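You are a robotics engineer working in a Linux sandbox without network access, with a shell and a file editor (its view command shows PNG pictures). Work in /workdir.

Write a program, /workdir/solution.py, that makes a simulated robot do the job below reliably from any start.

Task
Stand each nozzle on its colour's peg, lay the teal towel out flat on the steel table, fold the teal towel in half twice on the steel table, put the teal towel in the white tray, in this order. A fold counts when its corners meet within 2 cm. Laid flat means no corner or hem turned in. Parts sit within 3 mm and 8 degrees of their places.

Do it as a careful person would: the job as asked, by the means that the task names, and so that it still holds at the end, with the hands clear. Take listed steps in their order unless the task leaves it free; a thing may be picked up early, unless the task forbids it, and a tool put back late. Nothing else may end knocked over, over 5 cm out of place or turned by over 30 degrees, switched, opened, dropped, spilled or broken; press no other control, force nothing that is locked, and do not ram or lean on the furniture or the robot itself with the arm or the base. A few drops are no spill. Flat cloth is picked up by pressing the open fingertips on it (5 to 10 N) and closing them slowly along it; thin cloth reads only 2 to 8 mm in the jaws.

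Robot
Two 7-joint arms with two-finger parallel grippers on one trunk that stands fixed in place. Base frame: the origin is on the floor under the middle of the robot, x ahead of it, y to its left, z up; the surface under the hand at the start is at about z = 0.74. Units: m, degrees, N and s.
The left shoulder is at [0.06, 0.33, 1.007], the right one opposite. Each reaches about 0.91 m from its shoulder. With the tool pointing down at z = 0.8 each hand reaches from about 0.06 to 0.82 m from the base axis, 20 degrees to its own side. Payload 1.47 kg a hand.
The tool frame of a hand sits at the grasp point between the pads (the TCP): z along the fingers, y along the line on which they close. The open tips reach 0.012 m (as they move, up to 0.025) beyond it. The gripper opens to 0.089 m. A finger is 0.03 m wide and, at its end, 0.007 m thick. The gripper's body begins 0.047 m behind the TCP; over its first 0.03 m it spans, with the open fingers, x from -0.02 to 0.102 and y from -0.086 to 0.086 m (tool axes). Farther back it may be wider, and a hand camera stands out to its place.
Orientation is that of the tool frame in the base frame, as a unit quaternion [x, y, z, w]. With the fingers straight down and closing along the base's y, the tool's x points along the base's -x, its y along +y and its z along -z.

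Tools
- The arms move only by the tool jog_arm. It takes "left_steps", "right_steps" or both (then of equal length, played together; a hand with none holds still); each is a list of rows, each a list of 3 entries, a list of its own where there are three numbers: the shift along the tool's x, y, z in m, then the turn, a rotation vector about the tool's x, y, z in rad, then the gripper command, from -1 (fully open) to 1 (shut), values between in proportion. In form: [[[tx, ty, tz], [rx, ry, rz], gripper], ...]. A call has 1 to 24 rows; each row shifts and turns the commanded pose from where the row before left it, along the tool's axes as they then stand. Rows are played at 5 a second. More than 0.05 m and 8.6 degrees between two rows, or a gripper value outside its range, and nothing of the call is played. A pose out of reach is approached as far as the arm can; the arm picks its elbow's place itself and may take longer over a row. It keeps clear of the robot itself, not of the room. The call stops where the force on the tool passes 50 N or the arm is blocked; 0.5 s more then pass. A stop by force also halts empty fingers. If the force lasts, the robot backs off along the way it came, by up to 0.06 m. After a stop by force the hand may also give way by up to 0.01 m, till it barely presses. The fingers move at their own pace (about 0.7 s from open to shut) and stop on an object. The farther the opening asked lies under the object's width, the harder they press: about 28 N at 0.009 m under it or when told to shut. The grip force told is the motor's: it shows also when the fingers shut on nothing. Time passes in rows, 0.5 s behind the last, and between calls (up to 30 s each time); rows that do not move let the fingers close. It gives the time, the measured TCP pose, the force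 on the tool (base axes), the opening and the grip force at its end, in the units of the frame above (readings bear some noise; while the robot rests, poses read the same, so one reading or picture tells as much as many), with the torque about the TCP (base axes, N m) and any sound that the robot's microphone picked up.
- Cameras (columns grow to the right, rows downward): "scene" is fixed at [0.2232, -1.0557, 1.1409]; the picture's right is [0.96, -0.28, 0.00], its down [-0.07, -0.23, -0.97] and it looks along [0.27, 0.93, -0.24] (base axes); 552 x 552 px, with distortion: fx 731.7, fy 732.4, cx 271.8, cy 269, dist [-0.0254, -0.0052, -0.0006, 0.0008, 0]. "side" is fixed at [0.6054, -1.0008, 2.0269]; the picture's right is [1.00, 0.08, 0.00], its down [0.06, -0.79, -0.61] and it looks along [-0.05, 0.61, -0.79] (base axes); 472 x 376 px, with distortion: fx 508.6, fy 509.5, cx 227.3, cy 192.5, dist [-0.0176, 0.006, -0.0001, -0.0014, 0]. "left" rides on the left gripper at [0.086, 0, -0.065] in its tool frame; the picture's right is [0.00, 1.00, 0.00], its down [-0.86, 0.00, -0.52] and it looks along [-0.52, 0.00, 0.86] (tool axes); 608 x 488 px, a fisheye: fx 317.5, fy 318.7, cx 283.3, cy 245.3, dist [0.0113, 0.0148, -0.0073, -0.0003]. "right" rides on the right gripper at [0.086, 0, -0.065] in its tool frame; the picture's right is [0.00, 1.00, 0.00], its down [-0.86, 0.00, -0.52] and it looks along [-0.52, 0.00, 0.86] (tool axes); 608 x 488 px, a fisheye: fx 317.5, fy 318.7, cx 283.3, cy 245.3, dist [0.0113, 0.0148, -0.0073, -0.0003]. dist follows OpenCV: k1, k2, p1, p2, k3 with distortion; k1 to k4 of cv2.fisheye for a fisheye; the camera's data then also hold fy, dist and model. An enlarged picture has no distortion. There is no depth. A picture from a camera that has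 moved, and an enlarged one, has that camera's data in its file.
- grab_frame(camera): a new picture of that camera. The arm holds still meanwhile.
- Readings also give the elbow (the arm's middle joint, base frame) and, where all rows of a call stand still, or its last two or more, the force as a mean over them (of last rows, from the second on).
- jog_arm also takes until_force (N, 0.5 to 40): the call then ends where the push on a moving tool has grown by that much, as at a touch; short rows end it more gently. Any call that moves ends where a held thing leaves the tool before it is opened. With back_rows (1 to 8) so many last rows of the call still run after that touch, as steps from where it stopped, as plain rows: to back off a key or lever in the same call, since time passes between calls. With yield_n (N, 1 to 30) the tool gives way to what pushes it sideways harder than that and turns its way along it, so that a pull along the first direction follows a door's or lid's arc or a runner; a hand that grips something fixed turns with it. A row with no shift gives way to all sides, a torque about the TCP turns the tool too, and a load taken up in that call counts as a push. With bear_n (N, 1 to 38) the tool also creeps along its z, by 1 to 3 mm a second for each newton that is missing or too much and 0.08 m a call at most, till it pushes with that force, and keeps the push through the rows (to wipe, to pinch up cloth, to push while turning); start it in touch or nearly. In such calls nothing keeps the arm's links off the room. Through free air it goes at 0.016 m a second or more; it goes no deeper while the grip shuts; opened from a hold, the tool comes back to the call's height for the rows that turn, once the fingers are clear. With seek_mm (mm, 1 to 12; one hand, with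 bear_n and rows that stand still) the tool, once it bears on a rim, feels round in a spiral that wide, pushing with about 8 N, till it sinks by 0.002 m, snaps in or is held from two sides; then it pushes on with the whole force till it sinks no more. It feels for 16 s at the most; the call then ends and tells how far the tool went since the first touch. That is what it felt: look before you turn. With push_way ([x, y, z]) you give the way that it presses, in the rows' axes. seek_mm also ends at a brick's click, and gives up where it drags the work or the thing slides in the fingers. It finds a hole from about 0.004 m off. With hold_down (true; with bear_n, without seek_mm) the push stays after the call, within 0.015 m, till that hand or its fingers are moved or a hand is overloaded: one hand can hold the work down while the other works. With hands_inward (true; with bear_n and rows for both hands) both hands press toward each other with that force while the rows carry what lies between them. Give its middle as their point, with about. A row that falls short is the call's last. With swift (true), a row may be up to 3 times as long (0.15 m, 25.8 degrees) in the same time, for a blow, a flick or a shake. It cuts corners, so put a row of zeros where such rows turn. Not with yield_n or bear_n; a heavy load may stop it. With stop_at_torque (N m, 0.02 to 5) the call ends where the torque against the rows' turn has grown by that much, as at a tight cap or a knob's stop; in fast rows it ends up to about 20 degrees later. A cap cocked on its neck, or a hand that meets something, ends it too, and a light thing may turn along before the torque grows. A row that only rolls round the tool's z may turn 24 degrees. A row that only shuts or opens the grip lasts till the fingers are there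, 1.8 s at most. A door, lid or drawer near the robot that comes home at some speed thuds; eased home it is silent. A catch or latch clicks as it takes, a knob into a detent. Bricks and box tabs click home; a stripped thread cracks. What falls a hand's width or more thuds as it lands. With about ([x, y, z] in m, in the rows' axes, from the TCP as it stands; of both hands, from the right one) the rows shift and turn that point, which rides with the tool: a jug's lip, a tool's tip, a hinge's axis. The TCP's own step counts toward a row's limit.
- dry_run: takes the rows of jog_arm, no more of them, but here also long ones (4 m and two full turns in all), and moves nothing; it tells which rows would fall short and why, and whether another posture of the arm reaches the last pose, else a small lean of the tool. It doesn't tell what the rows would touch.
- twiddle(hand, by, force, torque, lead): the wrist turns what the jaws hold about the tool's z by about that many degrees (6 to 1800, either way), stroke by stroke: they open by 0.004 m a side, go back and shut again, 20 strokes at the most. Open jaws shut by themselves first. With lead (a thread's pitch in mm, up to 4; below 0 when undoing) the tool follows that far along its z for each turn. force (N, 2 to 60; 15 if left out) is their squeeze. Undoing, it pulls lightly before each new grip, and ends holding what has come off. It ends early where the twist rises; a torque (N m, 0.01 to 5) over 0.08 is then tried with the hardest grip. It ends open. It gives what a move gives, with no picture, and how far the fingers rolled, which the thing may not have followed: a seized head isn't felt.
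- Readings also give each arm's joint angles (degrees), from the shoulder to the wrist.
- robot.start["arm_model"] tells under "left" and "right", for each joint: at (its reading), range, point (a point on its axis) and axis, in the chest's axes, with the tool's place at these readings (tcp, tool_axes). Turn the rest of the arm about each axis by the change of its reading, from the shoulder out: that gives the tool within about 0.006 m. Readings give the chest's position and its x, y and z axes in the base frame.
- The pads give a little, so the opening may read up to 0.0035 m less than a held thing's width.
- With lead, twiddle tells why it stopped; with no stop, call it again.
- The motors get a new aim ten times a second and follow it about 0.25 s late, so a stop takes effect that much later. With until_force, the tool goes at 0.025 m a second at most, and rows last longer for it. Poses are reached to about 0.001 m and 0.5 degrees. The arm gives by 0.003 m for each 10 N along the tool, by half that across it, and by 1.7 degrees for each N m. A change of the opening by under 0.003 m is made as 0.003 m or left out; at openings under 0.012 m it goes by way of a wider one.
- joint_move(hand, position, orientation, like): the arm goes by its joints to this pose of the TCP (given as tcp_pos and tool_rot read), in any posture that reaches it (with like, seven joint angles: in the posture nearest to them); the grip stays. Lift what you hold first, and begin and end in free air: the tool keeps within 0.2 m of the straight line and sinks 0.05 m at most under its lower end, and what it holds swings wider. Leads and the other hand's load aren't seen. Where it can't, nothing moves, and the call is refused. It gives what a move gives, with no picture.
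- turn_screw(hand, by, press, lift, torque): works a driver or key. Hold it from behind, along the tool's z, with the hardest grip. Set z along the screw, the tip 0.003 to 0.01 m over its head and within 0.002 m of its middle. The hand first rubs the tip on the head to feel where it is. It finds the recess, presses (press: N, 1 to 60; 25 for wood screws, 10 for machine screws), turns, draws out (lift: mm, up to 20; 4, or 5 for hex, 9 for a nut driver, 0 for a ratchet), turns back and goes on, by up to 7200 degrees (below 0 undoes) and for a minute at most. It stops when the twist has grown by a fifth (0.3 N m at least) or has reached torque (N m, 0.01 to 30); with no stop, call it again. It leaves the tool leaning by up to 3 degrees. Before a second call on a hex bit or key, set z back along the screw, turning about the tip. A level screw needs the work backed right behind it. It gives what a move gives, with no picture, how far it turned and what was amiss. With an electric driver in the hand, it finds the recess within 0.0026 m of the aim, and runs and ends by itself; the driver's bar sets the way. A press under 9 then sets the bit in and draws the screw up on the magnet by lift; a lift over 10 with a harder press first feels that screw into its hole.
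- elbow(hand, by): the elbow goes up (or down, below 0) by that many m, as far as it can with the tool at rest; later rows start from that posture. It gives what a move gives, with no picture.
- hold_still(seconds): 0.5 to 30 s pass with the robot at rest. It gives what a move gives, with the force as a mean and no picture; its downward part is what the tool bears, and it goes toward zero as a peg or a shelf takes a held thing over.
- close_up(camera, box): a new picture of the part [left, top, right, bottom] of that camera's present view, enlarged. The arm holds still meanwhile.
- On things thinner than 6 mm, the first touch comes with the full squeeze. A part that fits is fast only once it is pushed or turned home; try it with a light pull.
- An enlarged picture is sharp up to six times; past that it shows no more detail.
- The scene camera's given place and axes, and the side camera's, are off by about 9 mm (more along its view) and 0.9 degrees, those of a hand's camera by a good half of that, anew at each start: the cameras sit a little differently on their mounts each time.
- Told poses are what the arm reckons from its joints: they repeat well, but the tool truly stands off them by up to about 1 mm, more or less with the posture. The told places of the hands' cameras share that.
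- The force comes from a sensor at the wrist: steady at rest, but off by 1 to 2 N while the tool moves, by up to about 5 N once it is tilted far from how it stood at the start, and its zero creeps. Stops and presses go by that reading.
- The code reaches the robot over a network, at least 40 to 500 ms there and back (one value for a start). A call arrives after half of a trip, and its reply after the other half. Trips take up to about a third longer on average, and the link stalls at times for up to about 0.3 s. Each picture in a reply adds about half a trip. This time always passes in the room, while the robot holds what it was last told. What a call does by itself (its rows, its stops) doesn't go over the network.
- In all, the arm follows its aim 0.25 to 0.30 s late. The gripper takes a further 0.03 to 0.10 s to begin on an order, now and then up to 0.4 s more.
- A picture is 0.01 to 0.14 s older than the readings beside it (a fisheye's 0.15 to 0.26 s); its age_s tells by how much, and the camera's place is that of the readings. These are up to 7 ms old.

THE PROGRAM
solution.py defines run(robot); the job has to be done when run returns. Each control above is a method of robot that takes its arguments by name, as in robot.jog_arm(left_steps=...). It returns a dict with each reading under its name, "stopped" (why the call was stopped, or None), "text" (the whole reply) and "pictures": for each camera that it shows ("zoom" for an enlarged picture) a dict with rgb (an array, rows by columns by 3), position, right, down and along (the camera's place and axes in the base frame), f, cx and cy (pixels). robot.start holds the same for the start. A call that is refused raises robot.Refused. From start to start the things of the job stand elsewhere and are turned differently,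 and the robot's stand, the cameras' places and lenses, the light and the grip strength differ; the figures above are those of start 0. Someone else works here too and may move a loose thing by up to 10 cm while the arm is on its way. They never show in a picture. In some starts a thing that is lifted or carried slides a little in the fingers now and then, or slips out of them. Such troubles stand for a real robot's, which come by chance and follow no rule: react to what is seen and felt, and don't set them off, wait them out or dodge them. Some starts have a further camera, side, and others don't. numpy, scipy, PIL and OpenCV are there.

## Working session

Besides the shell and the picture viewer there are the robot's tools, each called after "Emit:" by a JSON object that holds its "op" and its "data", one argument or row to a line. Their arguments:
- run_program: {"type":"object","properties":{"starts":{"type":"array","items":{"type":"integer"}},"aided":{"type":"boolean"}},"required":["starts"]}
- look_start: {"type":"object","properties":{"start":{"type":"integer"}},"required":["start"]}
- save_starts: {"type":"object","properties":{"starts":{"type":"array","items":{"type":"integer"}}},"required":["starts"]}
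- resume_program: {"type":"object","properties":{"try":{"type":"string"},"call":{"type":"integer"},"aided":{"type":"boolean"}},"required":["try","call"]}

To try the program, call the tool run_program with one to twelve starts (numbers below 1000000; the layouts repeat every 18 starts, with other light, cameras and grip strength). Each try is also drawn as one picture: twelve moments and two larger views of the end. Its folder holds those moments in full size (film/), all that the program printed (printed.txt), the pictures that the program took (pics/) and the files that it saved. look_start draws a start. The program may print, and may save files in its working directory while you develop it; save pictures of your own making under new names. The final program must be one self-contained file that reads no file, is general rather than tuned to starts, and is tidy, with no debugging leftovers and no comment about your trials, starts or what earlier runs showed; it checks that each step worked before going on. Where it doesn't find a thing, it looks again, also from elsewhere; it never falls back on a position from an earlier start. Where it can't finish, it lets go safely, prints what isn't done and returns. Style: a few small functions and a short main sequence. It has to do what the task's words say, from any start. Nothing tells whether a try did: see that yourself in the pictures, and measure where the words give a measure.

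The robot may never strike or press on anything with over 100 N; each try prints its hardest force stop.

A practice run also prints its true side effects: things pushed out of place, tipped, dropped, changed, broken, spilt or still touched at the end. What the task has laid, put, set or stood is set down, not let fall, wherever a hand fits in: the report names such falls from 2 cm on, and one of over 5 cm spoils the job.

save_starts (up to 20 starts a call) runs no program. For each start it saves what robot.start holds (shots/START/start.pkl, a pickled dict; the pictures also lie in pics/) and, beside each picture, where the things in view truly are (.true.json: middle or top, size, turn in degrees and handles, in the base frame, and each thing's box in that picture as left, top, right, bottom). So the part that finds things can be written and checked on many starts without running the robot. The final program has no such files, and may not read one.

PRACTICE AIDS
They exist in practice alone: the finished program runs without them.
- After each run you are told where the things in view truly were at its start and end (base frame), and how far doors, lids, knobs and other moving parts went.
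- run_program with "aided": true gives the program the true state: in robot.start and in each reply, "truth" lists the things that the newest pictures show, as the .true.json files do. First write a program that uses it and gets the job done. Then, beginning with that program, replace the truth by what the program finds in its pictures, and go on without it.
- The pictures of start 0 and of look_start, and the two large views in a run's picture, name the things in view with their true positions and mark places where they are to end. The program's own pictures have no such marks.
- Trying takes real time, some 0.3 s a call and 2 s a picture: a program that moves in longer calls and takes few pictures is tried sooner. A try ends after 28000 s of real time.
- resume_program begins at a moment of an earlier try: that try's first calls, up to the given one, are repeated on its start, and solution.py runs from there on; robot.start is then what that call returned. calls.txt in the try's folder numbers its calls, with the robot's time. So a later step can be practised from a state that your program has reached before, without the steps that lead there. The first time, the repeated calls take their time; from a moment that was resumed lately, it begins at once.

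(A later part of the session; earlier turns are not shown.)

```bash
cd /workdir/runs; grep -h "SPREAD" 011*/log.txt | grep -E "open (0\.9|1\.0)" | cut -c1-140 | head -50; which gcc cc g++; python -c "import numba" ; python -c "import mujoco"; nproc
```

```text
[180 305s] SPREAD sides 263 233 | 391 348 | 471 415 z[13, 1, 4, 2] open 0.96 | size [0.391,0.275] fill 0.95 blunt [40,16,3,12] flaws [8,12,4
[204 349s] SPREAD sides 264 248 | 373 380 | 468 442 z[7, 1, 22, 17] open 0.97 | size [0.394,0.277] fill 0.954 blunt [22,9,7,19] flaws [47,11
[226 385s] SPREAD sides 260 250 | 390 360 | 473 433 z[11, 1, 7, 21] open 0.99 | size [0.393,0.274] fill 0.973 blunt [25,3,7,9] flaws [21,17,
[250 425s] SPREAD sides 261 272 | 380 385 | 475 458 z[1, 12, 1, 1] open 0.99 | size [0.394,0.276] fill 0.985 blunt [5,10,12,7] flaws [14,41,
[293 535s] SPREAD sides 256 251 | 358 354 | 458 415 z[1, 11, 5, 1] open 0.92 | size [0.382,0.285] fill 0.909 blunt [28,5,23,25] flaws [29,19
[315 573s] SPREAD sides 238 259 | 364 352 | 452 419 z[1, 11, 2, 1] open 0.9 | size [0.378,0.284] fill 0.919 blunt [33,4,25,27] flaws [41,13,
[340 615s] SPREAD sides 254 263 | 370 353 | 454 434 z[4, 5, 1, 6] open 0.93 | size [0.384,0.287] fill 0.907 blunt [23,22,28,19] flaws [11,35
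[362 652s] SPREAD sides 258 259 | 358 361 | 448 438 z[1, 1, 1, 9] open 0.92 | size [0.376,0.283] fill 0.939 blunt [21,15,21,19] flaws [39,34
[431 848s] SPREAD sides 238 222 | 347 339 | 449 373 z[22, 18, 16, 28] open 0.9 | size [0.389,0.273] fill 0.912 blunt [52,11,16,37] flaws [21
[455 891s] SPREAD sides 242 254 | 348 368 | 466 402 z[18, 17, 13, 20] open 0.95 | size [0.393,0.274] fill 0.947 blunt [21,8,6,42] flaws [7,9
[477 931s] SPREAD sides 239 259 | 352 364 | 465 404 z[19, 18, 5, 23] open 0.95 | size [0.392,0.274] fill 0.964 blunt [18,4,12,40] flaws [6,2
[177 307s] SPREAD sides 261 268 | 387 381 | 463 469 z[7, 14, 9, 1] open 0.99 | size [0.394,0.274] fill 0.976 blunt [6,9,12,9] flaws [18,14,1
[201 339s] SPREAD sides 260 264 | 371 389 | 463 460 z[6, 10, 17, 1] open 0.98 | size [0.394,0.276] fill 0.971 blunt [11,10,10,18] flaws [37,
[223 371s] SPREAD sides 251 266 | 379 366 | 449 456 z[24, 11, 16, 1] open 0.99 | size [0.39,0.276] fill 0.979 blunt [14,8,17,13] flaws [30,3
[247 410s] SPREAD sides 268 269 | 385 383 | 476 461 z[1, 14, 10, 17] open 1.0 | size [0.394,0.276] fill 0.983 blunt [3,13,9,7] flaws [18,8,5
[269 445s] SPREAD sides 269 266 | 376 383 | 473 455 z[1, 10, 1, 17] open 0.98 | size [0.394,0.276] fill 0.971 blunt [7,15,16,9] flaws [13,10
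[291 478s] SPREAD sides 251 273 | 383 373 | 460 459 z[1, 8, 1, 4] open 0.97 | size [0.392,0.274] fill 0.956 blunt [6,4,18,21] flaws [32,6,9,
[315 511s] SPREAD sides 259 267 | 369 387 | 466 455 z[1, 4, 1, 2] open 0.98 | size [0.392,0.275] fill 0.967 blunt [9,11,10,23] flaws [9,7,23
[337 546s] SPREAD sides 229 266 | 380 376 | 452 452 z[1, 10, 1, 1] open 0.97 | size [0.393,0.275] fill 0.963 blunt [18,7,22,17] flaws [39,12
[361 581s] SPREAD sides 265 258 | 369 385 | 459 459 z[15, 10, 16, 15] open 0.99 | size [0.394,0.276] fill 0.97 blunt [16,13,12,9] flaws [7,1
[174 274s] SPREAD sides 264 273 | 382 387 | 480 458 z[4, 12, 1, 1] open 0.97 | size [0.395,0.274] fill 0.968 blunt [15,8,3,12] flaws [10,4,3
[190 301s] SPREAD sides 259 267 | 379 380 | 475 448 z[1, 12, 1, 7] open 0.97 | size [0.394,0.276] fill 0.968 blunt [15,12,3,19] flaws [28,7,
[315 527s] SPREAD sides 220 248 | 346 348 | 462 370 z[1, 1, 7, 1] open 0.95 | size [0.388,0.276] fill 0.946 blunt [62,14,6,36] flaws [40,5,4
[525 921s] SPREAD sides 251 245 | 360 372 | 461 421 z[1, 12, 1, 18] open 0.97 | size [0.393,0.276] fill 0.959 blunt [19,20,4,23] flaws [37,6
[399 703s] SPREAD sides 260 267 | 372 381 | 469 449 z[6, 7, 1, 14] open 0.97 | size [0.389,0.276] fill 0.963 blunt [12,6,13,20] flaws [6,15,
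[129 216s] SPREAD sides 262 259 | 389 367 | 462 456 z[11, 1, 1, 1] open 0.97 | size [0.393,0.274] fill 0.964 blunt [6,21,12,16] flaws [9,40,
[153 254s] SPREAD sides 260 266 | 371 381 | 466 452 z[1, 14, 8, 13] open 0.99 | size [0.394,0.276] fill 0.968 blunt [12,10,9,12] flaws [41,1
[175 300s] SPREAD sides 260 264 | 381 376 | 474 447 z[1, 15, 4, 17] open 0.99 | size [0.394,0.274] fill 0.979 blunt [16,7,4,16] flaws [29,17
[197 341s] SPREAD sides 265 267 | 380 388 | 476 458 z[4, 1, 1, 1] open 1.0 | size [0.395,0.277] fill 0.978 blunt [6,9,19,5] flaws [7,30,13,6
[221 377s] SPREAD sides 268 273 | 389 386 | 472 473 z[7, 1, 1, 1] open 0.99 | size [0.394,0.276] fill 0.986 blunt [4,7,9,7] flaws [10,35,11,
[263 432s] SPREAD sides 228 254 | 367 362 | 434 439 z[16, 11, 2, 1] open 0.9 | size [0.383,0.272] fill 0.936 blunt [17,14,44,18] flaws [33,4
[176 297s] SPREAD sides 264 271 | 366 395 | 470 460 z[3, 1, 10, 2] open 1.0 | size [0.392,0.275] fill 0.977 blunt [7,10,7,21] flaws [39,11,7
[200 335s] SPREAD sides 261 247 | 377 359 | 468 425 z[14, 14, 1, 18] open 0.98 | size [0.394,0.274] fill 0.973 blunt [10,34,14,6] flaws [18,
[216 355s] SPREAD sides 262 243 | 380 363 | 469 427 z[12, 10, 1, 18] open 0.99 | size [0.394,0.272] fill 0.974 blunt [11,32,16,4] flaws [11,
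2which: no gcc in (/usr/local/sbin:/usr/local/bin:/usr/sbin:/usr/bin:/sbin:/bin)
which: no cc in (/usr/local/sbin:/usr/local/bin:/usr/sbin:/usr/bin:/sbin:/bin)
which: no g++ in (/usr/local/sbin:/usr/local/bin:/usr/sbin:/usr/bin:/sbin:/bin)
Traceback (most recent call last):
  File "<string>", line 1, in <module>
    import numba
ModuleNotFoundError: No module named 'numba'
```

```bash
cd /workdir/runs; for d in 0*; do [ -f $d/trace.txt ] && grep -H "held thing left" $d/trace.txt | sed -E 's/ w=[0-9]+//; s/ e\[[^]]*\] q\[[^]]*\]//g; s/STOP.*(left|right) hand.*/\1/' | cut -c1-230; done | head -50; grep -H LOST */log.txt | cut -c1-120
```

```text
007_start17/trace.txt:22 jog_arm t=26.6 {left_steps:2} l:[0.5223,0.3505,0.8401] F[-0.3,0.2,0.0] g0.0125/0.1 left
009_start12/trace.txt:41 jog_arm t=86.8 {left_steps:4 right_steps:4} l:[0.513,0.1121,1.0596] F[-0.3,0.2,-0.3] g0.0/18.9 r:[0.5115,-0.2111,1.0647] F[0.1,0.1,-0.5] g0.002/28.1 left
009_start14/trace.txt:25 jog_arm t=62.5 {left_steps:7 right_steps:7} l:[0.4368,0.0063,1.0381] F[0.0,0.4,-0.7] g0.0031/22.6 r:[0.4318,-0.1467,1.0403] F[-0.1,-0.2,0.3] g0.0/0.1 right
009_start5/trace.txt:44 jog_arm t=95.8 {left_steps:2 right_steps:2 until_force:2} l:[0.4603,0.1335,1.0648] F[0.4,-0.3,-0.1] g0.0/11.3 r:[0.4602,-0.2328,1.0627] F[0.0,0.0,-0.3] g0.0023/11.3 left
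009_start9/trace.txt:96 jog_arm t=173.9 {left_steps:3 right_steps:3} l:[0.4276,-0.1331,0.7961] F[-0.4,1.5,-0.5] g0.0/20.4 r:[0.4892,-0.2193,0.794] F[0.4,-1.0,-2.7] g0.0029/25.4 right
010_start19/trace.txt:117 jog_arm t=206.0 {left_steps:8 right_steps:8} l:[0.5615,0.0335,1.1545] F[0.0,0.1,-0.3] g0.0028/27.1 r:[0.5634,-0.1572,1.1534] F[0.2,0.1,0.3] g0.0/17.7 right
010_start24/trace.txt:440 jog_arm t=826.4 {left_steps:2 right_steps:2} l:[0.68,0.1296,0.783] F[0.1,-0.1,-0.2] g0.0025/6.0 r:[0.6695,-0.2407,0.7818] F[-0.4,0.0,-0.5] g0.0005/0.1 right
010_start25/trace.txt:24 jog_arm t=29.6 {left_steps:4} l:[0.4644,0.3542,0.8409] F[-0.1,0.4,-0.2] g0.012/0.1 left
010_start25/trace.txt:134 jog_arm t=192.0 {left_steps:2} l:[0.5329,0.0249,0.783] F[-0.3,0.0,-0.3] g0.0/0.1 left
010_start25/trace.txt:182 jog_arm t=272.9 {left_steps:2 right_steps:2} l:[0.6444,0.1671,0.7823] F[-0.1,0.0,-0.1] g0.0/0.9 r:[0.6402,-0.2134,0.8029] F[0.1,-0.4,-0.1] g0.0/15.2 right
010_start27/trace.txt:75 jog_arm t=124.8 {left_steps:1 bear_n:8 seek_mm:7} l:[0.4449,0.3331,0.8232] F[1.6,-1.4,2.8] g0.0121/0.8 left
010_start27/trace.txt:83 jog_arm t=136.9 {left_steps:2} l:[0.5088,0.1724,0.7803] F[-0.1,-0.2,1.7] g0.0196/18.4 left
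010_start27/trace.txt:84 jog_arm t=138.2 {left_steps:2} l:[0.5081,0.1725,0.835] F[0.1,0.4,-0.6] g0.0124/0.1 left
010_start27/trace.txt:93 jog_arm t=151.4 {left_steps:2} l:[0.518,0.1745,0.8405] F[0.1,0.2,0.0] g0.0121/0.6 left
010_start29/trace.txt:208 jog_arm t=429.6 {left_steps:2} l:[0.5916,0.0197,0.7823] F[-0.4,0.3,0.1] g0.0/15.0 left
010_start29/trace.txt:381 jog_arm t=793.2 {left_steps:20} l:[0.6047,-0.0703,1.172] F[-0.6,0.5,-0.1] g0.0/21.2 left
011_start36/trace.txt:21 jog_arm t=25.7 {left_steps:2} l:[0.5071,0.2226,0.8399] F[0.0,0.1,0.0] g0.012/0.1 left
011_start36/trace.txt:55 jog_arm t=68.9 {left_steps:2} l:[0.4707,0.1923,0.8388] F[0.0,-0.1,-0.3] g0.0117/0.1 left
011_start36/trace.txt:64 jog_arm t=78.7 {left_steps:2} l:[0.4676,0.1901,0.8043] F[0.0,0.1,-0.4] g0.0081/0.1 left
011_start36/trace.txt:73 jog_arm t=89.3 {left_steps:2} l:[0.4726,0.2007,0.8384] F[0.0,0.0,-0.3] g0.012/0.1 left
011_start36/trace.txt:81 jog_arm t=99.9 {left_steps:2} l:[0.4659,0.237,0.7864] F[-0.7,-0.1,3.3] g0.0112/9.1 left
011_start36/trace.txt:406 jog_arm t=675.2 {right_steps:2} r:[0.5494,-0.1768,0.7823] F[0.1,0.5,-0.6] g0.0/20.4 right
011_start37/trace.txt:279 jog_arm t=578.9 {left_steps:2 right_steps:2} l:[0.7791,0.1125,0.7855] F[0.3,0.6,0.0] g0.0024/21.4 r:[0.7689,-0.2327,0.7833] F[0.2,0.5,0.0] g0.0/17.3 right
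011_start38/trace.txt:399 jog_arm t=690.1 {left_steps:2 right_steps:2 until_force:2} l:[0.5196,0.2631,1.0954] F[-0.1,-0.2,-0.3] g0.0/15.5 r:[0.5189,-0.1851,1.0945] F[0.0,0.6,-0.1] g0.0096/20.5 left
011_start43/trace.txt:183 jog_arm t=295.1 {left_steps:2 right_steps:2} l:[0.4097,0.1557,0.7804] F[-0.3,0.2,0.1] g0.0/19.8 r:[0.4228,-0.2054,0.7806] F[0.2,0.4,0.0] g0.0024/27.2 left
011_start43/trace.txt:202 jog_arm t=326.7 {left_steps:14 right_steps:14} l:[0.4957,0.1463,1.0557] F[-0.6,-0.5,0.0] g0.0024/26.8 r:[0.4986,-0.1776,1.0547] F[0.3,0.3,-0.3] g0.0/21.7 right
011_start45/trace.txt:21 jog_arm t=25.2 {left_steps:2} l:[0.3742,0.3447,0.8396] F[-0.2,-0.1,0.0] g0.0115/0.0 left
011_start45/trace.txt:68 jog_arm t=85.8 {left_steps:2} l:[0.3704,0.4103,0.8327] F[-0.2,-0.4,0.1] g0.0123/0.1 left
011_start45/trace.txt:77 jog_arm t=96.5 {left_steps:2} l:[0.3795,0.4116,0.8377] F[0.4,-0.1,0.0] g0.0115/0.1 left
011_start45/trace.txt:86 jog_arm t=107.2 {left_steps:2} l:[0.4202,0.4271,0.8374] F[0.0,-0.5,-0.3] g0.0115/0.1 left
011_start45/trace.txt:95 jog_arm t=118.0 {left_steps:2} l:[0.4023,0.43,0.8318] F[-0.2,-0.7,-0.2] g0.012/0.0 left
011_start53/trace.txt:227 jog_arm t=376.0 {left_steps:24} l:[0.6742,0.0005,1.1067] F[-0.2,1.6,0.7] g0.0/21.9 left
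018_start48/trace.txt:47 jog_arm t=465.8 {left_steps:2 right_steps:2} l:[0.5242,0.0928,0.7814] F[-0.6,0.1,-0.2] g0.0/5.0 r:[0.5174,-0.2528,0.7809] F[0.0,-1.5,0.3] g0.0023/12.4 left
019_start42/trace.txt:311 jog_arm t=509.9 {right_steps:2} r:[0.6637,-0.1715,0.7873] F[-0.6,-0.2,-0.1] g0.0/16.2 right
019_start43/trace.txt:109 jog_arm t=170.5 {left_steps:16 right_steps:16} l:[0.4873,0.1869,0.9149] F[-0.2,-0.2,0.0] g0.0/20.6 r:[0.4892,-0.1661,0.9155] F[0.0,0.3,0.0] g0.0028/26.4 left
019_start46/trace.txt:34 jog_arm t=45.0 {left_steps:2} l:[0.3588,0.3,0.8402] F[0.2,0.1,0.2] g0.012/0.1 left
019_start46/trace.txt:45 jog_arm t=59.5 {left_steps:3} l:[0.3515,0.1175,0.8397] F[0.1,0.0,0.3] g0.0116/0.1 left
019_start46/trace.txt:119 jog_arm t=166.0 {left_steps:4} l:[0.4397,0.175,0.8395] F[0.2,-0.1,0.0] g0.0116/0.1 left
019_start53/trace.txt:44 jog_arm t=57.3 {left_steps:2} l:[0.574,0.4913,0.8404] F[0.0,0.1,0.0] g0.0115/0.1 left
019_start53/trace.txt:300 jog_arm t=489.4 {left_steps:6 right_steps:6} l:[0.855,0.1887,1.0246] F[0.5,2.0,0.5] g0.0023/12.5 r:[0.8555,-0.1479,1.0253] F[-0.7,-0.6,-0.4] g0.0/23.2 right
010_start19/log.txt:[117 206s] LOST in stretch 0.1907 0.0028 0.
011_start38/log.txt:[399 690s] LOST in stretch 0.4482 0. 0.0096
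011_start43/log.txt:[202 327s] LOST in stretch 0.3239 0.0024 0.
019_start37/log.txt:[109 207s] LOST in stretch 0.336 0.0005 0.0019
019_start37/log.txt:[280 587s] LOST in stretch 0.3051 0.0029 0.
019_start41/log.txt:[166 296s] LOST in stretch 0.2887 0.0033 0.
019_start42/log.txt:[181 272s] LOST in stretch 0.3356 0. 0.002
019_start43/log.txt:[281 475s] LOST in stretch 0.3358 0. 0.0028
```

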